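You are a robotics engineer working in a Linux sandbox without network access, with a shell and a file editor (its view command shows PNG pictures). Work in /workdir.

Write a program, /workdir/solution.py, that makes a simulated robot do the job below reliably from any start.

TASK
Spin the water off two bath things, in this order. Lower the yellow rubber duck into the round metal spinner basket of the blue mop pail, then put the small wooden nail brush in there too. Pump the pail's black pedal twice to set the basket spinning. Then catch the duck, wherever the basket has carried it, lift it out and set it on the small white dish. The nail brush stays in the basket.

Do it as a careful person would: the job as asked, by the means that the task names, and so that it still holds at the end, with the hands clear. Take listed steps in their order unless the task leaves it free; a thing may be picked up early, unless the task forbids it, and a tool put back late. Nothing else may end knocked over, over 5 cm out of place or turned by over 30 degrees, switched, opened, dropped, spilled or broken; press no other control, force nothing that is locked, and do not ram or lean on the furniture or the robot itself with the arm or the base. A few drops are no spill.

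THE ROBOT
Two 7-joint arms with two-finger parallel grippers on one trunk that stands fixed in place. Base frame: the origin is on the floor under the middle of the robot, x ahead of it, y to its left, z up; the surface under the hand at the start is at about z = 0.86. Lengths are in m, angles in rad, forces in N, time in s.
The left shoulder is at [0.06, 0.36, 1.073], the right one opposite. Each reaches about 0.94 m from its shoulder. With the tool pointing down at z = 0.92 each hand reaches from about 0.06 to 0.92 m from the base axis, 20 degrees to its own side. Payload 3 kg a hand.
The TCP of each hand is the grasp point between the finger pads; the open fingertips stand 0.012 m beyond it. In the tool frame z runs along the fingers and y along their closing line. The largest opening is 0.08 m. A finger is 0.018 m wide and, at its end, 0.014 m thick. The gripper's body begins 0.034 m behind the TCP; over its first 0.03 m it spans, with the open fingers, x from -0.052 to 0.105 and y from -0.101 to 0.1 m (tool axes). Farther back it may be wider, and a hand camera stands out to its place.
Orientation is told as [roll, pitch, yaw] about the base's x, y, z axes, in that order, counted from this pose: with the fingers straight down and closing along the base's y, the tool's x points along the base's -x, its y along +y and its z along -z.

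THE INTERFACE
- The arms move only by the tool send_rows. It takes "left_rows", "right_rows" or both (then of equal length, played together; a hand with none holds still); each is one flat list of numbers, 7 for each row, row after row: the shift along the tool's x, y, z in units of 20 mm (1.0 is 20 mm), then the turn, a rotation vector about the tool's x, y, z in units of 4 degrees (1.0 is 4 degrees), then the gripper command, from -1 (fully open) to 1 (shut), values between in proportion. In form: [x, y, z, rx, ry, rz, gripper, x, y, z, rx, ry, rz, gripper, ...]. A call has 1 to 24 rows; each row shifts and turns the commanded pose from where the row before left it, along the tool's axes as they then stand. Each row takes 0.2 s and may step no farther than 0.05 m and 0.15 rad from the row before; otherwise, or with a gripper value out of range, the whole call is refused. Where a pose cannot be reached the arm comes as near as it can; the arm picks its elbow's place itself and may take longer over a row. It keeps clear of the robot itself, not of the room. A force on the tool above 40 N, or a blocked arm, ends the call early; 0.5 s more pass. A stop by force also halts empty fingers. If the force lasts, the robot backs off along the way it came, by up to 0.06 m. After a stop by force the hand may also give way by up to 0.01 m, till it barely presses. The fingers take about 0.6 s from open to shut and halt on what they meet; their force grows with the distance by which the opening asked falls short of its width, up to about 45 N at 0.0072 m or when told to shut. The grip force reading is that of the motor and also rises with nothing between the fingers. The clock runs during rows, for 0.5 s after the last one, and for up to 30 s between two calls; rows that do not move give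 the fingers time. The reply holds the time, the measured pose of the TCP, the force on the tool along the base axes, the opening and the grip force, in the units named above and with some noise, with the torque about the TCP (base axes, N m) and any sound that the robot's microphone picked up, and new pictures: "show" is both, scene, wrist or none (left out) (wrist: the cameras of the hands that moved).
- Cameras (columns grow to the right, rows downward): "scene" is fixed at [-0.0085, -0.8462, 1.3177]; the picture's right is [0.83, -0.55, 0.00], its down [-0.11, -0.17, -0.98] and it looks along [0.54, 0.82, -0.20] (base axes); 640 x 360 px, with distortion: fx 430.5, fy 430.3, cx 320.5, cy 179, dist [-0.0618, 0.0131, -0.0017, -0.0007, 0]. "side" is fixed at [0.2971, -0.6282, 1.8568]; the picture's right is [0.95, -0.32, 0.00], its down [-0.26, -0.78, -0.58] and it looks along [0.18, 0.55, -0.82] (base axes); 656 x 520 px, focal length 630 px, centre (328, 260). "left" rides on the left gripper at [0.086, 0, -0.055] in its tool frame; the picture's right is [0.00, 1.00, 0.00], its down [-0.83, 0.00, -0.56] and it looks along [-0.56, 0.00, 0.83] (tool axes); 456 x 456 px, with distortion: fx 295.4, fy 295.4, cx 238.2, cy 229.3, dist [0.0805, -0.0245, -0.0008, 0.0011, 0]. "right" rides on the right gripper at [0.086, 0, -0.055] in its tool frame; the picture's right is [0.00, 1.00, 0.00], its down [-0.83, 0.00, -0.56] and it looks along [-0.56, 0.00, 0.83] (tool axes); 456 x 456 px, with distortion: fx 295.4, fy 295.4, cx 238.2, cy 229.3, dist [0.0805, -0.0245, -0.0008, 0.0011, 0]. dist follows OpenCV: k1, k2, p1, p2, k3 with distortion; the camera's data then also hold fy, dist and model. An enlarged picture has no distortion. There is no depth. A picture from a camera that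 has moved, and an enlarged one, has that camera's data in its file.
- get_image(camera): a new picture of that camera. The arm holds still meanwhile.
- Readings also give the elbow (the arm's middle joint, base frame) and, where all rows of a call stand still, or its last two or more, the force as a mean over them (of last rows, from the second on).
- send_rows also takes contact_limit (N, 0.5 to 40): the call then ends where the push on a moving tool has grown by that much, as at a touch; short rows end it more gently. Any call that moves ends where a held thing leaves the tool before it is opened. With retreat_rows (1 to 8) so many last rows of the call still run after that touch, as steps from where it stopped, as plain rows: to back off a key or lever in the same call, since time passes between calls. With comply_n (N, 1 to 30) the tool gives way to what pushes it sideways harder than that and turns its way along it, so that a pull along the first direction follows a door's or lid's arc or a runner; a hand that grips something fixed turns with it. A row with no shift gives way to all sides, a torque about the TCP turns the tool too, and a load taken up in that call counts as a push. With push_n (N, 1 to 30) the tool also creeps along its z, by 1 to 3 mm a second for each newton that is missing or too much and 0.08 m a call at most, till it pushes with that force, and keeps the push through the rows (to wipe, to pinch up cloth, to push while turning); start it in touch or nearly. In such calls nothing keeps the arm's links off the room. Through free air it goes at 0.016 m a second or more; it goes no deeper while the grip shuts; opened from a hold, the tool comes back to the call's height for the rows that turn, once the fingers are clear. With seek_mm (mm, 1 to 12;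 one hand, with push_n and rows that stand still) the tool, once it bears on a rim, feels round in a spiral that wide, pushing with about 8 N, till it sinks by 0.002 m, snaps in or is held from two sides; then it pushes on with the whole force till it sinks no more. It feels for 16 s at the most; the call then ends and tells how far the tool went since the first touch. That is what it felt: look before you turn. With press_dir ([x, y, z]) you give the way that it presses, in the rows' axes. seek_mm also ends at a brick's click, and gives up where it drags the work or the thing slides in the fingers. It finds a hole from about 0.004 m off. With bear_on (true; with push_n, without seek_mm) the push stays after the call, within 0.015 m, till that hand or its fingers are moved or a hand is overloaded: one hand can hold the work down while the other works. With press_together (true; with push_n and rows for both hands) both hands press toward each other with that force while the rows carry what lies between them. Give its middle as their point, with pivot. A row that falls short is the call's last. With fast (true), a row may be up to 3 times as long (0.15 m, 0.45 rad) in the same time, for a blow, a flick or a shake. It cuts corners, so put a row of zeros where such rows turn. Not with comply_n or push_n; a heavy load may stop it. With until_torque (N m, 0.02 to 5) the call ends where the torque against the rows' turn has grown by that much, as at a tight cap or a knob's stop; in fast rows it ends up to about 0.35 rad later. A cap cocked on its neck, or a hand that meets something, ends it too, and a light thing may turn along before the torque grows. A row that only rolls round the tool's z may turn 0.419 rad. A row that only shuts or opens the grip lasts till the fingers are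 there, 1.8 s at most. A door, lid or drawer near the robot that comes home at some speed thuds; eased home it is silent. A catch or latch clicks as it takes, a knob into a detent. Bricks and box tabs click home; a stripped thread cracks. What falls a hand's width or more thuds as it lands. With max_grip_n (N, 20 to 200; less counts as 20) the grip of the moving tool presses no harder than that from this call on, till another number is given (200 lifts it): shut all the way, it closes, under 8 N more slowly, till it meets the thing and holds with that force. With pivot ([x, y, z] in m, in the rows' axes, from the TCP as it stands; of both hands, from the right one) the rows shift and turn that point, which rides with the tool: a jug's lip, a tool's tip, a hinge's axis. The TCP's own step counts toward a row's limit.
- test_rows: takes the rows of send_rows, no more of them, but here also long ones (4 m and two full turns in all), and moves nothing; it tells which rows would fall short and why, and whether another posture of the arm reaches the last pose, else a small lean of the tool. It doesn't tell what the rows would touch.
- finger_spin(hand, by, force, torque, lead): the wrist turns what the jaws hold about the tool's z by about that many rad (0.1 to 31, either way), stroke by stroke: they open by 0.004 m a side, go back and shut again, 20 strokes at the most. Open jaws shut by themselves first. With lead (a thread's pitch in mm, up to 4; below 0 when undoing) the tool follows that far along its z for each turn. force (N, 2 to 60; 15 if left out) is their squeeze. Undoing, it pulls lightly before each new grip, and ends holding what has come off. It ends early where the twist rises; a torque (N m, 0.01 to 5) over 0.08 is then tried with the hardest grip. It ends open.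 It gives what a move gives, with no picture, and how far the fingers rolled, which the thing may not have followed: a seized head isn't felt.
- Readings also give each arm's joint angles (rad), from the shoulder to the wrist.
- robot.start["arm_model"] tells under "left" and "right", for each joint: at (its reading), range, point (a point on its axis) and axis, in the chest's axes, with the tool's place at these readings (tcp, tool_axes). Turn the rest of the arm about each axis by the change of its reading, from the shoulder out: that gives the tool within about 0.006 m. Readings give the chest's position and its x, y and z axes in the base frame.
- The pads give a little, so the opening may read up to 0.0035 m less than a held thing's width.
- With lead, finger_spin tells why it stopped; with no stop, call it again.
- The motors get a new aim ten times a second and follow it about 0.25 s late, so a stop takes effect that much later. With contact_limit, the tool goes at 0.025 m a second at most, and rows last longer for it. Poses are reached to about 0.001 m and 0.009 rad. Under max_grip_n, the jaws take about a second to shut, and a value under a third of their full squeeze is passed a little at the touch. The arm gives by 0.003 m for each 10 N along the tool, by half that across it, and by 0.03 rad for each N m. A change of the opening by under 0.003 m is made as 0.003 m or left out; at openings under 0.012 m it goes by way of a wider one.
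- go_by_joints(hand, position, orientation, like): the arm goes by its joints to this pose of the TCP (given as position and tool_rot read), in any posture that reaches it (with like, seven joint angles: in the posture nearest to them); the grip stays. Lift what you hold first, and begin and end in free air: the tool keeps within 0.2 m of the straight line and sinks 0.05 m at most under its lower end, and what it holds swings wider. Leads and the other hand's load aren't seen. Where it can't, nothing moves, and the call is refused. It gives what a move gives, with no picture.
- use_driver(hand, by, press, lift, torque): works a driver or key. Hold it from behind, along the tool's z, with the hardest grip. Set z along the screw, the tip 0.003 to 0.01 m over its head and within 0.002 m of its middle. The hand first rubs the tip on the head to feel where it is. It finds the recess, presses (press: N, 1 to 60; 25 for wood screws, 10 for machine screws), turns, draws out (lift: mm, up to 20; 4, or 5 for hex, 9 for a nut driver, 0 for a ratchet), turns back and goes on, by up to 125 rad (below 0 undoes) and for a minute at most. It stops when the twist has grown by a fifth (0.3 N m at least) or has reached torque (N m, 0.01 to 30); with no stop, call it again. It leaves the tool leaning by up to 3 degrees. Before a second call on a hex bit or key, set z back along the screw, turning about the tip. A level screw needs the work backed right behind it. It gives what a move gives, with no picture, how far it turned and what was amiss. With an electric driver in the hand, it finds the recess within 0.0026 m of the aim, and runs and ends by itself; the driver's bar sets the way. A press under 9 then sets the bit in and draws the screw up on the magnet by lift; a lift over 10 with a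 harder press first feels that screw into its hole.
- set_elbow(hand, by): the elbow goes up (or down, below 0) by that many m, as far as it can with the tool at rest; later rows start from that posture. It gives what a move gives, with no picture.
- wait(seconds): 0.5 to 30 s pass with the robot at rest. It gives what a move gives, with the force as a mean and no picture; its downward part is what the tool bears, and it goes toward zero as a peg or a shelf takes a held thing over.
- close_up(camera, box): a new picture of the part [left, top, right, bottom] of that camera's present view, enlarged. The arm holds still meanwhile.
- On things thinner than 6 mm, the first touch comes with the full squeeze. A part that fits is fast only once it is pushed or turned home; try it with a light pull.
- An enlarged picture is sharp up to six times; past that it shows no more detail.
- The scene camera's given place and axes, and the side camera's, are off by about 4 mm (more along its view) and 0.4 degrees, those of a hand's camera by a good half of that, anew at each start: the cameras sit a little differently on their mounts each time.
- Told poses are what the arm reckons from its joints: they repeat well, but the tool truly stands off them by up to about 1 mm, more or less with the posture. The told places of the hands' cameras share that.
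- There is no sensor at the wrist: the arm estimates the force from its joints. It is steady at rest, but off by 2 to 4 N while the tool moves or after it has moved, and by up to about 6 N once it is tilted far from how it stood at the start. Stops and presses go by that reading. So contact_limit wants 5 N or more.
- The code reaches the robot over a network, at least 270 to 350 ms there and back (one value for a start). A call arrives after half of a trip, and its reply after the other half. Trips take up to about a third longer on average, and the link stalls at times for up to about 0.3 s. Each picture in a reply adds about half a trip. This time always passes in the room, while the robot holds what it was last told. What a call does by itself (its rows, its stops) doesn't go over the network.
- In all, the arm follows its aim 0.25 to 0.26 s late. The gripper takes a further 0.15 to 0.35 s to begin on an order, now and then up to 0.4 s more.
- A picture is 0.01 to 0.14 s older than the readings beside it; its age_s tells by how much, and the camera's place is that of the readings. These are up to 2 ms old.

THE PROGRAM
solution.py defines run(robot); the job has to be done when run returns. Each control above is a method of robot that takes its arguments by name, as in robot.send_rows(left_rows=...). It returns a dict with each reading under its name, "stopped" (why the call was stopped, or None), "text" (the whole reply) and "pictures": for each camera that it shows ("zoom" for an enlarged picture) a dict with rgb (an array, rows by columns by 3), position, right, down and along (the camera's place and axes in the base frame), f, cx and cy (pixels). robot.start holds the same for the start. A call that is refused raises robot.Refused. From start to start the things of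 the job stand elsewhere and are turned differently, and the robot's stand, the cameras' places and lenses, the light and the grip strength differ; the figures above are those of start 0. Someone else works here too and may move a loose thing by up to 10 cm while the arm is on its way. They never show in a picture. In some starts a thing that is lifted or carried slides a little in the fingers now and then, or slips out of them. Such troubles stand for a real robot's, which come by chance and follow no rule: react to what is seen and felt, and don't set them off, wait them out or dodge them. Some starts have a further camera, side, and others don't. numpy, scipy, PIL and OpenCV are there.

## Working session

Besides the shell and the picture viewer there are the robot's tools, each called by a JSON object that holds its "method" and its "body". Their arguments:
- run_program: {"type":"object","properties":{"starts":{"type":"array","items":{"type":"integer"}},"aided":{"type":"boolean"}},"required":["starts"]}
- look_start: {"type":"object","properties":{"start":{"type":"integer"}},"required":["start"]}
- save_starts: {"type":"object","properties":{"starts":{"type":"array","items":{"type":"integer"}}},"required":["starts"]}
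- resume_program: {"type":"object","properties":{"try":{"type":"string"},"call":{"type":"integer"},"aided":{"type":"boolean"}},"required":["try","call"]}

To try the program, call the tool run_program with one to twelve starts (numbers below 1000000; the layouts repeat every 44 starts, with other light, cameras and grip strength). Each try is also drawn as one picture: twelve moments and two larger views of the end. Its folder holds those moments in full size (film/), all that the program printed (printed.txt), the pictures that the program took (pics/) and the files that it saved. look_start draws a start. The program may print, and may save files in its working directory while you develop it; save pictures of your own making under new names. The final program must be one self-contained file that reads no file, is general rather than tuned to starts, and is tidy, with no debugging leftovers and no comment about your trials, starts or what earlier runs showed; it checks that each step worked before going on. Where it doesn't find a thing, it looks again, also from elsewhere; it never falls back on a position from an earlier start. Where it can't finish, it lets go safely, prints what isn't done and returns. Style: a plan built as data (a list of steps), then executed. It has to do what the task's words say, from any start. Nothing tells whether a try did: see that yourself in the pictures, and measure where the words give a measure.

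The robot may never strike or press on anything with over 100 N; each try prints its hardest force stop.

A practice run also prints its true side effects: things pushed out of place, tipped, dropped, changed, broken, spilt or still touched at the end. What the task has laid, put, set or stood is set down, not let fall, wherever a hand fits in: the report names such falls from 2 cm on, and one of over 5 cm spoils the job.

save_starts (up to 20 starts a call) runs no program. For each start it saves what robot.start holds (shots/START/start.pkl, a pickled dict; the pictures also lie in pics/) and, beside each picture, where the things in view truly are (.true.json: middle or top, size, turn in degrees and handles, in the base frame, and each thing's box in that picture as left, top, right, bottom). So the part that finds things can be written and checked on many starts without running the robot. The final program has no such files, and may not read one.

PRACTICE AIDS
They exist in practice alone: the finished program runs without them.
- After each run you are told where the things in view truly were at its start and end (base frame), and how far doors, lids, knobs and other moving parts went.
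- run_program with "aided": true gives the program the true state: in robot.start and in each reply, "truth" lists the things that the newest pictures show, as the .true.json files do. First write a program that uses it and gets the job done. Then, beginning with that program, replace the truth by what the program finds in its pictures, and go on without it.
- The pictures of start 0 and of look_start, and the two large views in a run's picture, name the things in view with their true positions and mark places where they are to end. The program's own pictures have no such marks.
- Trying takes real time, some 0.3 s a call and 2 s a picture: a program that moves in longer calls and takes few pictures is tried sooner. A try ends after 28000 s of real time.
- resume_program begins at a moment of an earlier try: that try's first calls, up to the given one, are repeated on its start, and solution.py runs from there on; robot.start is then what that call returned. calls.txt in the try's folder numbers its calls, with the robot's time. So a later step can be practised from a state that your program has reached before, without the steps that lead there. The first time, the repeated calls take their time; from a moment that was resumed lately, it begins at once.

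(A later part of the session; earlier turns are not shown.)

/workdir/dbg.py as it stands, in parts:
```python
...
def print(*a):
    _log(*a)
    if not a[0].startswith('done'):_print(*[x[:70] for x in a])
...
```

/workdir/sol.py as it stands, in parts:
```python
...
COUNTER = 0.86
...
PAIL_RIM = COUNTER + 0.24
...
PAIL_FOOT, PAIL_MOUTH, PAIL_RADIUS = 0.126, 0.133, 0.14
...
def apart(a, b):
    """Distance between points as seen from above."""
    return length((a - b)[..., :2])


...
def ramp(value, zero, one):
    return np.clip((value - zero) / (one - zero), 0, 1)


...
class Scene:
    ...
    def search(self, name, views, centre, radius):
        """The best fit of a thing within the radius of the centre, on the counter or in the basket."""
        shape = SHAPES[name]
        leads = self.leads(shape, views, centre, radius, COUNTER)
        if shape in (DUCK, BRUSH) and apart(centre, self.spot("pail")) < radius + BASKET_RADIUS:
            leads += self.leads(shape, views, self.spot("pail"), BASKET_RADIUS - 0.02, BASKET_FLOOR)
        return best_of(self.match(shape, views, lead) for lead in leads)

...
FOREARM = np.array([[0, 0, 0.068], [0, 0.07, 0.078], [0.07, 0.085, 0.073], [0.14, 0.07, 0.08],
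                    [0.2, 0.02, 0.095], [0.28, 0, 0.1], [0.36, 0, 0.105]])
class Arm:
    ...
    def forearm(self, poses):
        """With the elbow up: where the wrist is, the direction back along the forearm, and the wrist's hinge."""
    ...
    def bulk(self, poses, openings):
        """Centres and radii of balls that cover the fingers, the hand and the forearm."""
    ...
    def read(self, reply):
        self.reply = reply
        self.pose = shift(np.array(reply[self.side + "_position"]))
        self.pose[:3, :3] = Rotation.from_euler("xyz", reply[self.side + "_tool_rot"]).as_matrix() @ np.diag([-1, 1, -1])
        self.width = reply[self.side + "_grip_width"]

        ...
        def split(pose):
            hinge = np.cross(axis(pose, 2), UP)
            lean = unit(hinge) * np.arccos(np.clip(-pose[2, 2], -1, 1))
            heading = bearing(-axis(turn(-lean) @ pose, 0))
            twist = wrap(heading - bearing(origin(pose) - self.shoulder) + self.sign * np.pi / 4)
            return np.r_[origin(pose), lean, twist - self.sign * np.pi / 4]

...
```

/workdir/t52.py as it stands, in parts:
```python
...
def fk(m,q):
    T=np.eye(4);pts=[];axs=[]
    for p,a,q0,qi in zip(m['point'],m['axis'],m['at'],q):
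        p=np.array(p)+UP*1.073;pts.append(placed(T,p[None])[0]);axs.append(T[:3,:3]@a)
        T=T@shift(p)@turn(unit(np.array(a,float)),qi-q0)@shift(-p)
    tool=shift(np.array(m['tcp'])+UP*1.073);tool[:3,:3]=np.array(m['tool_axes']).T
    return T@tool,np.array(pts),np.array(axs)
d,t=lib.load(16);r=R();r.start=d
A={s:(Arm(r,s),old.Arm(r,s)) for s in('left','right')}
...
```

```bash
cd /workdir && grep -B3 -A3 "leant" runs/028_start35/log.txt runs/026_start29/log.txt | cut -c1-220 | grep -v "TEXT.*reach" | head -24; cat > t54.py <<'E'
from t52 import *
np.set_printoptions(precision=3,suppress=True,linewidth=150)
def gaps(c,pail):
    spoke,h=apart(c,pail),c[...,2];share=ramp(h,COUNTER,PAIL_RIM-0.0035)
    return np.hypot(spoke-np.interp(share,[0,1],[PAIL_FOOT,PAIL_RADIUS])+0.0035,np.maximum(h-PAIL_RIM+0.0035,0))-0.0035-FOREARM[:,2]
for run,pail in(('037_start16',(0.43,-0.1,0)),('035_start1',(0.535,-0.2,0)),('037_start1',(0.535,-0.205,0))):
    L=open(f'runs/{run}/log.txt').read().split('\n');lean={l[:11]:l.split('up to')[1] for l in L if 'leant' in l};seen=set()
    for l in L:
        m=re.search(r'(off|swivel \S+) (left|right).*\[((?:[-\d.]+, ){6}[-\d.]+)\]',l)
        if not m or l[:11] in seen:continue
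        seen.add(l[:11]);side=m[2];q=np.array(eval(m[3]));tool,p,ax=fk(d['arm_model'][side],q);a,o=A[side]
        hinge=ax[5]*np.sign(ax[5]@a.forearm(tool)[2]);back=-ax[4]*np.sign(ax[4]@(p[4]-p[3]))
        true=gaps(p[4]+back*FOREARM[:,:1]+a.sign*hinge*FOREARM[:,1:2],np.array(pail))
        new=gaps(a.bulk(tool,np.array(0.05))[0][-7:],np.array(pail));ol=gaps(o.bulk(tool,np.array(0.05))[0][-7:],np.array(pail))
        if true.min()<0.04 or l[:11] in lean:print(run,l[:11],lean.get(l[:11],'  -  '),'q5 %.2f q6 %.2f'%(q[4],q[5]),'true',true,'new %.3f old %.3f'%(new.min(),ol.min()))
E
python3 t54.py
```

```text
runs/028_start35/log.txt- 104.2 #21  lower to 0.070 left 0.0002
runs/028_start35/log.txt- 104.2 #21  track 0.43 duck (0.553 0.060 0.860) yaw -55 up 1.00 ERR 0.6 -0.5 -0.5 yaw -1 tilt 0
runs/028_start35/log.txt- 108.4 #22   STOP stopped in row 4 (left hand): the arm was blocked; the commanded pose is now the measured one
runs/028_start35/log.txt: 108.4 #22   TEXT the left forearm leant on something, up to 27 N
runs/028_start35/log.txt- 108.4 #22  lower to 0.000 left 0.0023
runs/028_start35/log.txt- 108.4 #22  track 0.44 duck (0.553 0.060 0.860) yaw -54 up 1.00 ERR 0.7 -0.4 -0.5 yaw -0 tilt 0
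runs/028_start35/log.txt- 112.5 #23  fingers (0.0,) 0.0414 19.7
--
runs/026_start29/log.txt- 145.5 #33  lower to 0.070 left -0.0002
runs/026_start29/log.txt- 145.5 #33  track 0.53 duck (0.520 0.594 0.860) yaw 27 up 1.00 ERR 0.5 -0.3 -0.5 yaw -1 tilt 0
runs/026_start29/log.txt: 149.6 #34   TEXT the left forearm leant on something, up to 9 N
runs/026_start29/log.txt- 149.6 #34  lower to 0.000 left 0.0014
runs/026_start29/log.txt- 149.6 #34  track 0.54 duck (0.520 0.594 0.860) yaw 27 up 1.00 ERR 1.0 0.4 -0.5 yaw -1 tilt 0
runs/026_start29/log.txt: 153.4 #35   TEXT the left forearm leant on something, up to 19 N
runs/026_start29/log.txt- 153.4 #35  fingers (0.0,) 0.0462 17.5
runs/026_start29/log.txt: 155.5 #36   TEXT the left forearm leant on something, up to 14 N
runs/026_start29/log.txt- 155.5 #36  in hand 0.52 duck (0.519 0.596 0.882) yaw 28 up 1.00 ERR 0.9 0.1 -0.7 yaw -1 tilt 0 held [ 0.0349 -0.0128  0.0482]
runs/026_start29/log.txt- 155.5 #36  setting left c1.1 (0.452 0.660 0.919) head -15 lean 0.45 span 0.36 tw -0.3 op 0.062 aside left thing [-0.184  0.242  0.   ]
runs/026_start29/log.txt- 155.5 #36  haul 4:d0.21,r0.31,z0.96 0.0s
037_start16  154.9 #39    -   q5 -0.23 q6 0.89 true [0.031 0.069 0.069 0.062 0.055 0.097 0.145] new 0.039 old 0.039
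037_start16  198.8 #49    -   q5 -0.52 q6 0.73 true [0.022 0.049 0.044 0.041 0.049 0.094 0.135] new 0.039 old 0.038
037_start16  261.9 #67   142 N q5 -1.12 q6 0.46 true [0.164 0.159 0.119 0.068 0.018 0.013 0.032] new 0.006 old 0.028
037_start16  271.5 #70   106 N q5 -1.29 q6 0.54 true [0.156 0.148 0.104 0.051 0.007 0.01  0.033] new 0.013 old 0.035
037_start16  280.8 #73   32 N q5 -1.41 q6 0.58 true [ 0.151  0.139  0.093  0.038 -0.002  0.008  0.033] new 0.018 old 0.039
037_start16  291.0 #76   210 N q5 -1.50 q6 0.63 true [0.149 0.138 0.089 0.032 0.003 0.019 0.042] new 0.029 old 0.051
037_start16  300.9 #79   140 N q5 -1.55 q6 0.68 true [ 0.138  0.126  0.076  0.018 -0.01   0.013  0.04 ] new 0.024 old 0.050
037_start16  309.9 #82   51 N q5 -1.64 q6 0.70 true [ 0.136  0.12   0.07   0.011 -0.019  0.007  0.036] new 0.019 old 0.047
037_start16  319.0 #85   26 N q5 -1.70 q6 0.74 true [ 0.13   0.113  0.061  0.001 -0.026  0.006  0.037] new 0.017 old 0.049
037_start16  326.2 #87   10 N q5 -1.69 q6 0.93 true [ 0.004 -0.023 -0.036 -0.003  0.054  0.117  0.169] new -0.019 old 0.017
037_start16  331.9 #89   8 N q5 -1.70 q6 0.92 true [ 0.002 -0.025 -0.038 -0.005  0.052  0.116  0.168] new -0.033 old 0.016
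037_start16  334.2 #90   40 N q5 -1.73 q6 0.78 true [ 0.127  0.11   0.058 -0.003 -0.027  0.008  0.038] new 0.018 old 0.052
037_start16  341.2 #92   40 N q5 -1.70 q6 0.94 true [ 0.004 -0.024 -0.037 -0.003  0.054  0.116  0.168] new -0.020 old 0.016
037_start16  346.9 #94   6 N q5 -1.71 q6 0.94 true [ 0.003 -0.024 -0.039 -0.007  0.05   0.113  0.165] new -0.032 old 0.017
037_start16  349.2 #95   119 N q5 -1.78 q6 0.81 true [ 0.122  0.105  0.051 -0.01  -0.029  0.011  0.041] new 0.018 old 0.053
037_start16  351.7 #96   18 N q5 -1.48 q6 0.99 true [0.202 0.174 0.134 0.099 0.097 0.108 0.109] new 0.137 old 0.152
035_start1   96.6 #21   99 N q5 -1.77 q6 0.02 true [-0.017 -0.039 -0.037 -0.002  0.053  0.121  0.18 ] new 0.033 old 0.056
037_start1  219.4 #52   5 N q5 -0.54 q6 0.16 true [-0.001  0.045  0.047  0.043  0.038  0.087  0.144] new 0.061 old 0.029
037_start1  221.3 #53    -   q5 -0.55 q6 0.15 true [-0.     0.045  0.048  0.043  0.038  0.088  0.145] new 0.062 old 0.030
```

```bash
cd /workdir && wc -l src/*.py && cat src/a_geometry.py src/b_shapes.py src/c_views.py
```

```text
  146 src/a_geometry.py
  131 src/b_shapes.py
  180 src/c_views.py
  255 src/d_scene.py
  164 src/e_arm.py
  398 src/f_planner.py
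  392 src/g_job.py
 1666 total
"""Spin the water off a rubber duck and a nail brush in the basket of a mop pail.

The job is the list PLAN at the end of this file. Things are found by fitting their outlines
to the pictures of the hand cameras, and every grip and set-down is picked from many
candidates by reach and free room. Lengths are in m and angles in rad; a pose is a 4 x 4
matrix in the base frame, and most helpers take whole stacks of poses.
"""
from contextlib import contextmanager
from dataclasses import dataclass
from functools import cached_property
from itertools import product
from typing import Callable

import cv2
import numpy as np
from scipy import ndimage
from scipy.optimize import least_squares
from scipy.spatial.distance import cdist
from scipy.spatial.transform import Rotation

AHEAD, LEFT, UP = np.eye(3)
FLAT = AHEAD + LEFT

COUNTER = 0.86
BASKET_FLOOR = COUNTER + 0.118
BASKET_RIM = COUNTER + 0.205
PAIL_RIM = COUNTER + 0.24
DISH_FLOOR = COUNTER + 0.004
TRAVEL_HEIGHT = PAIL_RIM + 0.09
LOW_CARRY = 0.045
BASKET_RADIUS = 0.098
PAIL_FOOT, PAIL_MOUTH, PAIL_RADIUS = 0.126, 0.133, 0.14
PEDAL_PIVOT, PEDAL_TREAD = np.array([0.163, 0.0, 0.085]), np.array([0.088, 0.0, 0.007])
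PEDAL_SLOPE, PEDAL_TRAVEL = np.radians([12, 42])
CAMERA_PLACE, CAMERA_SLANT = np.array([0.086, 0.0, -0.055]), np.radians(34)
WIDE_OPEN = 0.08


class Setback(Exception):
    """One attempt went wrong; the step looks again and repeats it."""


class Failure(Exception):
    """A step cannot be finished."""


# ---------------------------------------------------------------------------- geometry

def dot(a, b):
    return np.einsum("...i,...i", a, b)


def length(vectors):
    return np.sqrt(dot(vectors, vectors))


def unit(vectors):
    return vectors / np.maximum(length(vectors), 1e-9)[..., None]


def apart(a, b):
    """Distance between points as seen from above."""
    return length((a - b)[..., :2])


def bearing(vectors):
    return np.arctan2(vectors[..., 1], vectors[..., 0])


def wrap(angle):
    return (angle + np.pi) % (2 * np.pi) - np.pi


def ramp(value, zero, one):
    return np.clip((value - zero) / (one - zero), 0, 1)


def only(allowed):
    """A cost that rules out what isn't allowed."""
    return np.where(allowed, 0.0, np.inf)


def around(count):
    return np.arange(count) * 2 * np.pi / count


def combinations(*options):
    """Every combination of the options, as one flat array for each of them."""
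    return [grid.ravel() for grid in np.meshgrid(*options, indexing="ij")]


def ring(radius, height, count):
    angles = around(count)
    return np.c_[radius * np.cos(angles), radius * np.sin(angles), np.full(count, height)]


def shift(offsets):
    poses = np.tile(np.eye(4), np.shape(offsets)[:-1] + (1, 1))
    poses[..., :3, 3] = offsets
    return poses


def turn(axis, angle=1.0):
    vectors = np.asarray(axis) * np.asarray(angle)[..., None]
    poses = shift(np.zeros(vectors.shape))
    matrices = Rotation.from_rotvec(vectors.reshape(-1, 3)).as_matrix()
    poses[..., :3, :3] = matrices.reshape(vectors.shape + (3,))
    return poses


def origin(poses):
    return poses[..., :3, 3]


def axis(poses, index):
    return poses[..., :3, index]


def moved_to(poses, positions):
    return shift(positions - origin(poses)) @ poses


def placed(poses, points):
    """The points of a body, as they lie when the body has these poses."""
    return points @ np.swapaxes(poses[..., :3, :3], -1, -2) + poses[..., None, :3, 3]


def tool_pose(heading, pitch=0.0, roll=0.0):
    """The hand with its camera looking toward heading; pitch swings the fingers back, roll aside."""
    return turn(UP, heading) @ turn(LEFT, pitch + np.pi) @ turn(AHEAD, roll)


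def blob(centre, radii, box=(0, 0, 0), pitch=0.0):
    """Points on an ellipsoid or, given a box's half sizes, on that box rounded by it."""
    index = np.arange(300) + 0.5
    rise, swing = 1 - index / 150, index * np.pi * (3 - np.sqrt(5))
    width = np.sqrt(1 - rise ** 2)
    ball = np.c_[width * np.cos(swing), width * np.sin(swing), rise]
    return placed(shift(centre) @ turn(LEFT, pitch), ball * radii + np.sign(ball) * box)


def balls(start, end, radius, count):
    """A row of balls, each as x, y, z and radius."""
    return np.c_[np.linspace(start, end, count), np.full(count, radius)]


# ------------------------------------------------------------------------------ shapes

def silhouette(points, eye):
    """The corners of a convex part's outline, and the outward normal of each of its edges."""
    ahead = unit(points.mean(axis=0) - eye)
    right = unit(np.cross(ahead, [0.1, 0.9, 0.4]))
    local = (points - eye) @ np.c_[right, np.cross(ahead, right), ahead]
    flat = 1000 * local[:, :2] / np.maximum(local[:, 2:], 0.005)
    corners = points[cv2.convexHull(flat.astype(np.float32), returnPoints=False)[:, 0]]
    return corners, unit(np.cross(np.roll(corners, -1, axis=0) - corners, corners - eye))


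def in_silhouette(normals, eye, points, margin=0.0):
    """Which points the eye sees within a silhouette, widened by the margin."""
    return np.all((points - eye) @ normals.T < margin, axis=-1)


@dataclass(frozen=True, eq=False)
class Shape:
    """What a thing looks like, in its own frame."""
    patches: dict          # for each colour, the convex parts that have it
    core: tuple            # height and inner and outer radius of a ring of the first colour
    radius: float          # of the room that it takes on the counter
    rests: tuple = ((0.0, 0.0),)   # roll and height of the frame for each way it can lie
    yaws: int = 1          # how many turns about the vertical a search has to try
    step: float = 0.004    # spacing of outline points and of searched places
    middle: tuple = (0.0, 0.0, 0.0)  # its centre of mass
    body: np.ndarray = None        # balls that stand for it when room is reckoned
    hull: np.ndarray = None        # points of which the lowest one meets the floor first
    tilt: float = 0.0              # how aslant it may be set down
    bounce: tuple = (0.0, 0.0, 0.0)  # how far it rolls on along its own axes, per height of a fall
    slack: tuple = (0.01, 0.01, 1e-4, 1e-3, 1e-3, 0.2)   # how far a fit may shift and turn it
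    weight: float = 1.0            # on the score of a fit; less where other things look alike

    @property
    def parts(self):
        return [part for parts in self.patches.values() for part in parts]

    def centre(self, poses):
        return placed(poses, np.array([self.middle]))[..., 0, :]

    def resting(self, roll, height, yaw, centre, floor):
        """The pose in which it lies on a floor, with its centre of mass over the given one."""
        pose = shift(UP * (floor + height)) @ turn(UP, yaw) @ turn(AHEAD, roll)
        return shift((centre - self.centre(pose)) * FLAT) @ pose

    def settled(self, pose, floor):
        """How it comes to lie when it is let go in this pose."""
        rest = max(self.rests, key=lambda rest: pose[2, 1:3] @ [np.sin(rest[0]), np.cos(rest[0])])
        return self.resting(*rest, bearing(axis(pose, 0)), self.centre(pose), floor)

    def outline(self, pose, eye):
        """For each colour, points along its visible outline and their outward normals."""
        for colour, parts in self.patches.items():
            hulls = [silhouette(placed(pose, part), eye) for part in parts]
            points, normals = [], []
            for corners, outward in hulls:
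                edges = np.roll(corners, -1, axis=0) - corners
                spans = length(np.cross(edges, unit(corners - eye)))
                marks = np.arange(0, spans.sum() - 1e-6, self.step)
                edge = np.searchsorted(np.cumsum(spans), marks, side="right")
                share = (marks - np.cumsum(spans)[edge]) / spans[edge] + 1
                points.append(corners[edge] + share[:, None] * edges[edge])
                normals.append(outward[edge])
            points, normals = np.vstack(points), np.vstack(normals)
            inner = np.any([in_silhouette(outward, eye, points, -2e-4)
                            for _, outward in hulls], axis=0)
            yield colour, points[~inner], normals[~inner]

    def hides(self, pose, eye, points):
        within = [in_silhouette(silhouette(placed(pose, part), eye)[1], eye, points, 0.003)
                  for part in self.parts]
        return np.any(within, axis=0) & (length(points - eye) > length(origin(pose) - eye) - 0.02)


HEAD_CENTRE = np.array([0.0162, 0.0, 0.0534])
DUCK_HEAD = blob(HEAD_CENTRE, 0.0217)
DUCK_BEAK = blob([0.0369, 0, 0.0508], [0.0067, 0.0143, 0.0045])
DUCK_BODY = np.maximum(blob([-0.0046, 0, 0.0199], [0.0354, 0.035, 0.0228]), [-1, -1, 0])
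DUCK_TAIL = blob([-0.0228, 0, 0.0202], [0.0237, 0.03, 0.0164], pitch=0.68)
DUCK = Shape(
    patches={"yellow": [DUCK_HEAD, DUCK_BEAK, DUCK_BODY, DUCK_TAIL], "orange": [DUCK_BEAK]},
    core=(0.03, 0.0, 0.02), radius=0.046, yaws=24, middle=(0.0, 0.0, 0.03), tilt=0.25,
    rests=((0.0, 0.0), (1.57, 0.034), (-1.57, 0.034), (2.05, 0.044), (-2.05, 0.044)),
    hull=np.vstack([DUCK_BODY, DUCK_HEAD[::4]]), bounce=(0.9, 0.0, -3.0),
    body=np.vstack([np.r_[HEAD_CENTRE, 0.022], balls([0.036, -0.007, 0.051], [0.036, 0.007, 0.051], 0.008, 2),
                    np.c_[ring(0.014, 0.021, 6) - 0.005 * AHEAD, np.full(6, 0.021)],
                    balls([-0.026, -0.01, 0.02], [-0.026, 0.01, 0.02], 0.017, 2)]))
BRUSH = Shape(
    patches={"wood": [blob([0, 0, 0.0065], [0.0124, 0.0124, 0.0051], box=[0.035, 0.0056, 0.0065])]},
    core=(0.024, 0.0, 0.014), radius=0.05, yaws=24, hull=blob([0, 0, 0], 0.002, box=[0.044, 0.014, 0.015]), tilt=0.55,
    rests=((0.0, 0.017), (np.pi / 2, 0.018), (np.pi, 0.017)),
    body=np.vstack([balls([-0.031, 0, 0], [0.031, 0, 0], 0.018, 7),
                    np.c_[(*combinations([-0.04, 0.04], [-0.01, 0.01], [-0.01, 0.01]), np.full(8, 0.008))]]))
DISH = Shape(
    patches={"white": [np.vstack([ring(0.052, 0.012, 60), ring(0.035, 0.0, 30)])]},
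    core=(0.008, 0.0, 0.04), radius=0.052, weight=0.72)
PAIL = Shape(
    patches={"blue": [np.vstack([ring(PAIL_RADIUS, PAIL_RIM - COUNTER, 90), ring(PAIL_FOOT, 0.0, 90)])],
             "metal": [ring(0.1045, BASKET_RIM + 0.002 - COUNTER, 90)]},
    core=(PAIL_RIM - COUNTER, 0.125, PAIL_RADIUS), radius=0.15, step=0.008,
    slack=(0.01, 0.01, 0.004, 1e-3, 1e-3, 1e-3))
PEDAL = Shape(
    patches={"black": [placed(shift(PEDAL_PIVOT) @ turn(LEFT, -PEDAL_SLOPE),
                              blob([0.055, 0, 0.002], 0.003, box=[0.052, 0.031, 0.002]))]},
    core=None, radius=0.065, middle=(0.215, 0.0, 0.095), slack=(0.003, 0.003, 1e-4, 1e-3, 1e-3, 0.2),
    body=np.vstack([balls([0.14, 0, height], [0.245, 0, height], 0.042, 4) for height in (0.03, 0.08)]))
SHAPES = {"pail": PAIL, "duck": DUCK, "brush": BRUSH, "dish": DISH, "pedal": PEDAL}


@dataclass
class Fit:
    """A pose for a shape, and how well its outline then agrees with the pictures."""
    LIKELY, SURE, CLEAR = 0.12, 0.26, 0.4

    score: float = 0.0
    pose: np.ndarray = None

    @property
    def likely(self):
        return self.score > self.LIKELY

    @property
    def sure(self):
        return self.score > self.SURE


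def best_of(fits):
    return max(fits, key=lambda fit: fit.score, default=Fit())


# ---------------------------------------------------------------------------- pictures

DISC = cv2.getStructuringElement(cv2.MORPH_ELLIPSE, (7, 7))


def grain(rgb):
    """How speckled the picture is at each pixel; the border of a plain surface stays sharp."""
    grey = cv2.GaussianBlur(rgb.mean(axis=2), (0, 0), 0.7) + 15
    speckle = np.log(cv2.morphologyEx(grey, cv2.MORPH_CLOSE, DISC) / cv2.morphologyEx(grey, cv2.MORPH_OPEN, DISC))
    return cv2.medianBlur(speckle, 5)


def mottle(rgb):
    """How much the picture varies in every direction around each pixel; lines and edges don't count."""
    grey = np.log(cv2.GaussianBlur(rgb.mean(axis=2), (0, 0), 0.9) + 30)
    return cv2.blur(np.sqrt(np.maximum(cv2.cornerMinEigenVal(grey, 5), 0)), (3, 3))


def counter_look(rgb):
    """Colour, grain and mottle of the counter, the most mottled of the dull surfaces in view."""
    smooth, mottled = cv2.blur(rgb, (9, 9)), mottle(rgb)
    even = cv2.erode(mottled, DISC, iterations=3)
    dull = (smooth.min(axis=2) >= 0.55 * smooth.max(axis=2)) & (smooth.mean(axis=2) > 30)
    chosen = dull & (even >= np.percentile(even[dull], 80))
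    return np.median(np.dstack([smooth, grain(rgb), mottled])[chosen], axis=0)


def bare_counter(rgb, look):
    """The large patches that look like the counter's top."""
    balanced = (cv2.blur(rgb, (7, 7)) + 2) / look[:3]
    alike = (balanced.min(axis=2) > 0.72 * balanced.max(axis=2)) & (balanced.mean(axis=2) > 0.2)
    mask = cv2.medianBlur((alike & (mottle(rgb) > 0.35 * look[4])).astype(np.uint8), 7)
    plain = ndimage.binary_opening(grain(rgb) < 0.25 * look[3])
    mask[ndimage.binary_dilation(plain, iterations=3)] = 0
    mask = cv2.erode(cv2.morphologyEx(mask, cv2.MORPH_OPEN, DISC, iterations=2), DISC)
    _, labels, stats, _ = cv2.connectedComponentsWithStats(mask)
    return mask * (stats[labels, cv2.CC_STAT_AREA] > 1500)


def colour_maps(rgb, look):
    """For each colour of the job, how much each pixel has of it, from 0 to 1."""
    def within(quantity, *limits):
        return np.interp(quantity, limits, [0, 1, 1, 0])

    balanced = (cv2.GaussianBlur(rgb, (0, 0), 0.8) + 2) / look[:3].astype(np.float32)
    hue, saturation, value = cv2.split(cv2.cvtColor(balanced, cv2.COLOR_RGB2HSV))
    speckle = grain(rgb) / look[3]
    brightness = np.sqrt(ramp(value, 0.08, 1.8))
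    # Ratios of the channels tell wood from yellow in light and shade alike.
    red, warm = np.log(balanced[..., 0] / balanced[..., 1]), np.log(balanced[..., 1] / balanced[..., 2])
    tint = np.degrees(np.arctan2(red, warm))
    orange = ramp(red, 0.45, 0.75) * ramp(warm, 0.0, 0.3) * ramp(value, 0.1, 0.3)
    yellow = within(tint, -18, -8, 12, 22) * ramp(warm, 0.35, 1.4)
    wood = within(tint, 10, 18, 38, 50) * ramp(red + warm, 0.15, 0.45) * ramp(red, 0.9, 0.6)
    blue = within(hue, 180, 192, 215, 232) * ramp(saturation, 0.15, 0.5) * ramp(value, 0.02, 0.08)
    # The pedal is glossy: it looks dark, or grey and smooth where it mirrors a lamp.
    dark = ramp(cv2.morphologyEx(value, cv2.MORPH_CLOSE, DISC) ** 0.5, 1.1, 0.45)
    black = np.maximum(0.65 * dark, ramp(speckle, 0.6, 0.25) * ramp(value, 2.5, 1.2)) * (1 - blue)
    return {"yellow": np.maximum(yellow, orange) * brightness, "orange": orange, "wood": wood * brightness,
            "blue": blue, "metal": (1 - blue) * ramp(value, 0.1, 0.4),
            "white": ramp(speckle, 0.52, 0.17) * ramp(value, 0.25, 0.8) * ramp(saturation, 0.35, 0.18),
            "black": black,
            "bare": bare_counter(rgb, look)}


class Camera:
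    """One camera: how the counter looks to it, and how far it sits off its told place."""

    def __init__(self):
        self.mount = np.eye(4)
        self.looks, self.features, self.matches = [], [], []

    def view(self, picture, opening=None, overview=False):
        """Makes a view of a picture; an overview of the counter also teaches the camera."""
        rgb = picture["rgb"].astype(np.float32)
        if overview:
            self.looks.append(counter_look(rgb))
        view = View(picture, self, colour_maps(rgb, max(self.looks, key=lambda look: look[4])))
        if opening is not None:
            view.mask_fingers(opening)
            if overview:
                self.match(view, picture["rgb"])
                self.calibrate()
        return view

    def on_counter(self, told, rays, mount):
        poses = told @ mount
        rays = (poses[..., :3, :3] @ rays[..., None])[..., 0]
        return origin(poses) + rays * (COUNTER - origin(poses)[..., 2:]) / np.minimum(rays[:, 2:], -0.2)

    def match(self, view, rgb):
        """Pairs specks of the counter in this view with the same specks in earlier ones."""
        grey, bare = cv2.cvtColor(rgb, cv2.COLOR_RGB2GRAY), (view.maps["bare"] > 0).astype(np.uint8)
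        keys, marks = cv2.SIFT_create(contrastThreshold=0.02).detectAndCompute(grey, bare)
        if len(keys) < 20:
            return
        rays = view.rays(np.array([key.pt for key in keys]) - 0.25)
        for told, earlier_rays, earlier_marks in self.features[-6:]:
            pairs = np.array([(best.queryIdx, best.trainIdx)
                              for best, second in cv2.BFMatcher().knnMatch(marks, earlier_marks, k=2)
                              if best.distance < 0.78 * second.distance], int).reshape(-1, 2)
            here, there = rays[pairs[:, 0]], earlier_rays[pairs[:, 1]]
            spots = [1000 * self.on_counter(*seen, self.mount)[:, :2].copy()
                     for seen in ((view.told, here), (told, there))]
            close = np.flatnonzero(apart(*spots) < 20)
            if len(close) >= 20:
                _, alike = cv2.findHomography(spots[0][close], spots[1][close], cv2.RANSAC, 2.0)
                close = close[alike.ravel() > 0]
            if len(close) >= 20:
                self.matches.append((view.told, here[close], told, there[close]))
        self.features.append((view.told, rays, marks))

    def calibrate(self):
        """Finds the mount that brings paired specks together; the arm itself errs a little too."""
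        def mount(error):
            return shift(error[:3] * 0.0025) @ turn(error[3:] * 0.004)

        def residuals(error):
            guess, parts = mount(error), [error]
            for pair in self.matches:
                misses = self.on_counter(*pair[:2], guess) - self.on_counter(*pair[2:], guess)
                parts.append((misses - 0.9 * misses.mean(axis=0)).ravel() * 1e4 / len(misses) ** 0.5)
            return np.concatenate(parts)

        if self.matches:
            self.mount = mount(least_squares(residuals, np.zeros(6), bounds=(-4, 4)).x)


class View:
    """One picture, as colour maps, and the place it was taken from."""

    def __init__(self, picture, camera, maps):
        self.camera = camera
        self.maps = {name: image.astype(np.float32) for name, image in maps.items()}
        left, _, right = np.linalg.svd(np.c_[picture["right"], picture["down"], picture["along"]])
        self.told = shift(np.asarray(picture["position"]))
        self.told[:3, :3] = left @ right
        self.focus = np.array([picture["f"], picture.get("fy") or picture["f"]])
        self.centre = np.array([picture["cx"], picture["cy"]])
        self.distortion = np.zeros(5) if picture.get("dist") is None else np.asarray(picture["dist"], float)

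    @property
    def eye(self):
        return origin(self.told @ self.camera.mount)

    def pixel_size(self, point):
        return length(point - self.eye) / self.focus[0]

    def rays(self, pixels):
        ideal = cv2.undistortPoints(((pixels - self.centre) / self.focus)[:, None], np.eye(3), self.distortion)
        return np.c_[ideal[:, 0], np.ones(len(pixels))]

    def pixels(self, local):
        """Column and row of points given in the camera's frame; far outside if out of view."""
        depth = np.maximum(local[..., 2], 1e-3)
        x, y = local[..., 0] / depth, local[..., 1] / depth
        k1, k2, p1, p2, k3 = self.distortion
        r2 = x * x + y * y
        gain = np.where(r2 < 1.6, 1 + r2 * (k1 + r2 * (k2 + r2 * k3)), 10)
        return np.stack([x * gain + 2 * p1 * x * y + p2 * (r2 + 2 * x * x),
                         y * gain + 2 * p2 * x * y + p1 * (r2 + 2 * y * y)], axis=-1) * self.focus + self.centre

    def sample(self, colour, points):
        """The colour's map at these points; not a number where the picture doesn't show them."""
        pixels = self.pixels(placed(np.linalg.inv(self.told @ self.camera.mount), points))
        return ndimage.map_coordinates(self.maps[colour], [pixels[..., 1], pixels[..., 0]], order=1, cval=np.nan)

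    def mask_fingers(self, opening):
        along = np.array([-np.sin(CAMERA_SLANT), 0, np.cos(CAMERA_SLANT)])
        mask = np.zeros(self.maps["blue"].shape, np.uint8)
        for side in (-1, 1):
            corners = np.array([[x, side * (opening / 2 + y), z] for x in (-0.011, 0.011)
                                for y, z in ((0, 0.013), (0.017, 0.013), (0, -0.034), (0.032, -0.034))])
            pixels = self.pixels((corners - CAMERA_PLACE) @ np.c_[LEFT, np.cross(along, LEFT), along])
            cv2.fillConvexPoly(mask, cv2.convexHull(pixels.astype(np.int32)), 1)
        mask = cv2.dilate(mask, np.ones((17, 17), np.uint8)) > 0
        for image in self.maps.values():
            image[mask] = np.nan
```

```bash
cd /workdir && cat src/d_scene.py
```

```text
# ------------------------------------------------------------------------------- scene

class Counter:
    """The counter's front edge, and how high the other things on it stand."""

    CELL = 0.01
    LEVELS = 9      # what stands higher than so many cells counts as high as the pail
    CORNER = np.array([-0.1, -1.15, COUNTER])

    def __init__(self):
        self.cells = self.CORNER + self.CELL * np.moveaxis(np.mgrid[:135, :230, :1], 0, -1)[:, :, 0]
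        self.levels = np.full(self.cells.shape[:2], self.LEVELS)
        self.seen = np.zeros(self.levels.shape, bool)
        self.clean = np.zeros(self.levels.shape, bool)   # seen bare from so near that small things show
        self.inward, self.edge, self.field = AHEAD, 0.0, None

    def depth(self, points):
        """How far the points lie behind the front edge."""
        return points @ self.inward - self.edge

    def carve(self, view):
        """Nothing stands in the way of a ray that ends on bare counter."""
        bare = view.sample("bare", self.cells)
        self.seen |= np.isfinite(bare)
        self.clean |= (bare > 0.9) & (length(self.cells - view.eye) < 0.52)
        for level in reversed(range(self.LEVELS)):
            clear = view.sample("bare", self.cells + UP * level * self.CELL) > 0.9
            self.levels[clear & (self.levels > level)] = level
        self.revise()

    def clear(self, centre, radius):
        """Takes a thing of the job out of the map."""
        under = apart(self.cells, centre) < radius
        self.levels[under], self.clean[under] = 0, True
        self.revise()

    def revise(self):
        """The counter runs along the longest straight border of its bare top."""
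        self.field = None
        top = ndimage.binary_opening(self.levels == 0, np.ones((7, 7)))
        border = self.cells[top & ndimage.binary_dilation(self.seen & (self.levels > 0))]
        if len(border):
            inwards = ring(1.0, 0.0, 360)[abs(wrap(around(360))) < 1.2]
            votes = [np.convolve(np.bincount(((border @ inward + 2) / self.CELL).astype(int)), [1, 2, 1]).max()
                     for inward in inwards]
            self.inward = inwards[np.argmax(votes)]
            depths = self.cells[self.seen | top] @ self.inward
            order = np.argsort(depths)
            self.edge = depths[order][np.argmin(np.cumsum(top[self.seen | top][order] - 0.1))]

    def room(self, points):
        """Distance from the points to whatever else stands on the counter."""
        if self.field is None:
            levels = np.where(self.levels < self.LEVELS, self.levels, (PAIL_RIM - COUNTER) / self.CELL)
            levels[(self.depth(self.cells) < 0.04) | (self.levels < 2)] = 0
            self.field = ndimage.distance_transform_edt(np.arange(36) >= levels[..., None]) * self.CELL
        index = np.moveaxis(points - self.CORNER, -1, 0) / self.CELL
        return ndimage.map_coordinates(self.field, index, order=1, mode="nearest") - self.CELL / 2

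    def free_spots(self):
        """Places on bare counter with room for a thing."""
        roomy = ndimage.distance_transform_edt(self.clean) * self.CELL > 0.045
        spots = self.cells[::3, ::3][roomy[::3, ::3]]
        return spots[(self.depth(spots) > 0.07) & (self.depth(spots) < 0.25)]

    def lookouts(self, centre):
        """Places along the front of the counter, to both sides of the centre."""
        middle = centre * FLAT + (0.14 - self.depth(centre)) * self.inward + UP * COUNTER
        return middle + np.outer([-0.45, -0.25, 0.0, 0.25, 0.5, 0.7], np.cross(UP, self.inward))


class Scene:
    """Where the things of the job are, and how to find them in views."""

    SLACK_IN_HAND = (0.0015, 0.001, 0.0005, 0.03, 0.04, 0.15)
    SLACK_PROPPED = (0.01, 0.01, 0.004, 0.15, 0.15, 0.2)

    def __init__(self):
        self.counter = Counter()
        self.poses = {}

    def note(self, name, pose):
        self.poses[name] = moved_to(pose, origin(pose) * FLAT + UP * COUNTER) if name == "pail" else pose
        self.counter.clear(self.spot(name), SHAPES[name].radius + 0.02)

    @contextmanager
    def supposing(self, name, pose):
        before, self.poses[name] = self.poses[name], pose
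        yield
        self.poses[name] = before

    def spot(self, name):
        return SHAPES[name].centre(self.poses[name])

    def in_pail(self, point):
        return apart(point, self.spot("pail")) < PAIL_MOUTH

    def credit(self, point):
        """The things of a job lie together; what looks like one of them far off counts for less."""
        nearest = min((apart(point, origin(pose)) for pose in self.poses.values()), default=0.0)
        return 1 - 0.5 * ramp(nearest, 0.5, 0.7)

    def floor_under(self, shape, point):
        if shape not in (DUCK, BRUSH):
            return COUNTER
        if self.in_pail(point):
            return BASKET_FLOOR
        return DISH_FLOOR if "dish" in self.poses and apart(point, self.spot("dish")) < 0.03 else COUNTER

    def behind_pail(self, eye, points):
        """Which points the pail or its basket hides from the eye."""
        if "pail" not in self.poses:
            return np.zeros((eye - points).shape[:-1], bool)
        centre, rays = self.spot("pail"), eye - points

        def rising_to(height):
            return points + rays * np.clip((height - points[..., 2:]) / np.maximum(rays[..., 2:], 1e-3), 0, 1)

        run = (rising_to(PAIL_RIM) - points) * FLAT
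        share = np.clip(dot(centre - points, run) / (dot(run, run) + 1e-9), 0, 1)
        wall = PAIL_FOOT + (PAIL_RADIUS - PAIL_FOOT) * share + 0.003
        from_outside = apart(points + share[..., None] * run, centre) < wall
        from_inside = (apart(points + run, centre) > PAIL_MOUTH - 0.003) | (
            (points[..., 2] < BASKET_RIM - 0.005) & (apart(rising_to(BASKET_RIM), centre) > BASKET_RADIUS - 0.003))
        return np.where(apart(points, centre) < PAIL_FOOT - 0.01, from_inside, from_outside)

    def outlines(self, shape, pose, views):
        """The unhidden pieces of a shape's outline, as view, colour, points and normals."""
        for view in views:
            eye = view.eye
            for colour, points, normals in shape.outline(pose, eye):
                hidden = self.behind_pail(eye, points) & (shape is not PAIL)
                for name in self.poses.keys() & {"duck", "brush"}:
                    if SHAPES[name] is not shape and apart(self.spot(name), origin(pose)) < 0.15:
                        hidden |= SHAPES[name].hides(self.poses[name], eye, points)
                if not hidden.all():
                    yield view, colour, points[~hidden], normals[~hidden]

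    def contrast(self, shape, pose, views, offsets=np.zeros((1, 3)), width=0.002):
        """How much more of its colour lies inside the outline than outside, for each offset."""
        total, count = np.zeros((2, len(offsets)))
        for view, colour, points, normals in self.outlines(shape, pose, views):
            across = normals * max(width, 2.5 * view.pixel_size(origin(pose)))
            points = points + offsets[:, None]
            drop = view.sample(colour, points - across) - view.sample(colour, points + across)
            total += np.nansum(drop, axis=1)
            count += np.isfinite(drop).sum(axis=1)
        return shape.weight * self.credit(origin(pose)) * total / (count + 10)

    def refine(self, shape, pose, views, slack=None, frame=None):
        """Draws the outline onto the nearest edges, as far as the slack in the frame's axes allows."""
        frame = shift(origin(pose)) if frame is None else frame
        pivot, axes, drift = origin(frame), frame[:3, :3], np.zeros(6)
        # A seventh unknown takes up how much light and blur swell or shrink the outline.
        firmness = 1 / np.r_[slack or shape.slack, 0.002]
        for reach in (0.008, 0.006, 0.004, 0.003):
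            rows, misses = [np.diag(firmness)], [-firmness * np.r_[drift, 0]]
            steps = np.linspace(-reach, reach, 17)
            for view, colour, points, normals in self.outlines(shape, pose, views):
                pixel = view.pixel_size(origin(pose))
                lines = points[:, None] + normals[:, None] * steps[:, None]
                across = normals[:, None] * max(1.2 * pixel, steps[1] - steps[0])
                drop = view.sample(colour, lines - across) - view.sample(colour, lines + across)
                seen = np.isfinite(drop).all(axis=1)
                drop, points, normals = np.maximum(drop[seen], 0), points[seen], normals[seen]
                votes = (drop * (1 - 0.5 * (steps / reach) ** 2)) ** 4 + 1e-12
                miss = votes @ steps / votes.sum(axis=1)
                trust = ramp(drop.max(axis=1), 0.05, 0.3) / np.hypot(1, 2.5 * miss / reach) / (0.002 + 2 * pixel)
                levers = np.c_[normals @ axes, np.cross(points - pivot, normals) @ axes, np.ones(len(miss))]
                rows.append(levers * trust[:, None])
                misses.append(miss * trust)
            change = np.linalg.lstsq(np.vstack(rows), np.concatenate(misses), rcond=None)[0][:6]
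            drift += change
            pose = shift(pivot + axes @ change[:3]) @ turn(axes @ change[3:]) @ shift(-pivot) @ pose
        return Fit(self.contrast(shape, pose, views)[0], pose)

    def slide(self, shape, pose, views):
        """The best of the poses that lie a few steps beside this one."""
        steps = np.arange(-5, 6) * shape.step
        offsets = np.c_[tuple(combinations(steps, steps, [0.0]))]
        scores = self.contrast(shape, pose, views, offsets, shape.step)
        return Fit(scores.max(), shift(offsets[scores.argmax()]) @ pose)

    def track(self, name, views):
        """Fits a resting thing close to where it was last seen."""
        return self.best_near(SHAPES[name], [self.poses[name]], views)

    def track_in_hand(self, name, tool, view):
        """Fits a held thing; that it has sunk or swung in the fingers has to fit clearly better."""
        shape, held = SHAPES[name], np.linalg.inv(tool) @ self.poses[name]
        trials = []
        for swing, sink in zip(*combinations(np.arange(-2, 3) * 0.22, [0, 0.005, 0.01])):
            pose = tool @ turn(LEFT, swing) @ shift(sink * UP) @ held
            fit = self.refine(shape, pose, [view], self.SLACK_IN_HAND, tool)
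            trials.append(Fit(fit.score * (0.65 if swing else 0.75 if sink else 1), fit.pose))
        return best_of(trials)

    def leads(self, shape, views, centre, radius, floor):
        """The places around the centre where a patch of the shape's colour has about its size."""
        cell = 0.005
        height, inner, outer = shape.core
        span = np.arange(-radius - shape.radius, radius + shape.radius, cell)
        x, y = np.meshgrid(span, span, indexing="ij")
        points = np.stack([x + centre[0], y + centre[1], np.full(x.shape, floor + height)], axis=-1)
        layers = np.array([view.sample(next(iter(shape.patches)), points) for view in views])
        possible = np.hypot(x, y) < radius
        if shape is not PAIL:
            layers[np.array([self.behind_pail(view.eye, points) for view in views])] = np.nan
            depth = self.counter.depth(points)
            possible &= (self.in_pail(points) == (floor == BASKET_FLOOR)) & (depth > -0.12) & (depth < 0.4)
        colour = np.nansum(layers, axis=0) / (np.isfinite(layers).sum(axis=0) + 0.3)
        size = int((shape.radius + 0.025) / cell)
        spread = np.hypot(*np.mgrid[-size:size + 1, -size:size + 1]) * cell
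        core, margin = (spread >= inner) & (spread <= outer), (spread > shape.radius) & (spread <= size * cell)
        merit = cv2.filter2D(colour, -1, core / core.sum() - 0.8 * margin / margin.sum()) * possible
        peaks = (merit == ndimage.maximum_filter(merit, 11)) & (merit > 0.08)
        return list(points[peaks][np.argsort(-merit[peaks])[:3]])

    def match(self, shape, views, lead):
        """Tries each way for the shape to rest near the lead."""
        floor = self.floor_under(shape, lead)
        poses = [shape.resting(*rest, yaw, lead, floor) for rest in shape.rests for yaw in around(shape.yaws)]
        return self.best_near(shape, poses, views)

    def examine(self, shape, views, lead):
        """The same, but a loose thing may also be propped on something, if that fits clearly better."""
        resting = self.match(shape, views, lead)
        if shape not in (DUCK, BRUSH):
            return resting
        floor, middle = self.floor_under(shape, lead) + 0.004, shift(shape.middle)
        tips = middle @ turn(ring(1.0, 0.0, 4), 0.45) @ np.linalg.inv(middle)
        poses = [shape.resting(*shape.rests[0], yaw, lead, floor) @ tip
                 for yaw in around(shape.yaws) for tip in tips]
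        propped = self.best_near(shape, poses, views, self.SLACK_PROPPED)
        return propped if 0.8 * propped.score > resting.score else resting

    def best_near(self, shape, poses, views, slack=None):
        trials = sorted((self.slide(shape, pose, views) for pose in poses), key=lambda fit: -fit.score)
        return best_of(self.refine(shape, fit.pose, views, slack) for fit in trials[:5])

    def search(self, name, views, centre, radius):
        """The best fit of a thing within the radius of the centre, on the counter or in the basket."""
        shape = SHAPES[name]
        leads = self.leads(shape, views, centre, radius, COUNTER)
        if shape in (DUCK, BRUSH) and apart(centre, self.spot("pail")) < radius + BASKET_RADIUS:
            leads += self.leads(shape, views, self.spot("pail"), BASKET_RADIUS - 0.02, BASKET_FLOOR)
        return best_of(self.match(shape, views, lead) for lead in leads)

    def search_pedal(self, views):
        """The best fit of the pedal, as a pose at the pail's foot that points along it."""
        poses = shift(self.spot("pail")) @ turn(UP, around(120))
        rough = best_of(Fit(self.contrast(PEDAL, pose, views, width=0.006)[0], pose) for pose in poses)
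        return self.refine(PEDAL, rough.pose, views)
```

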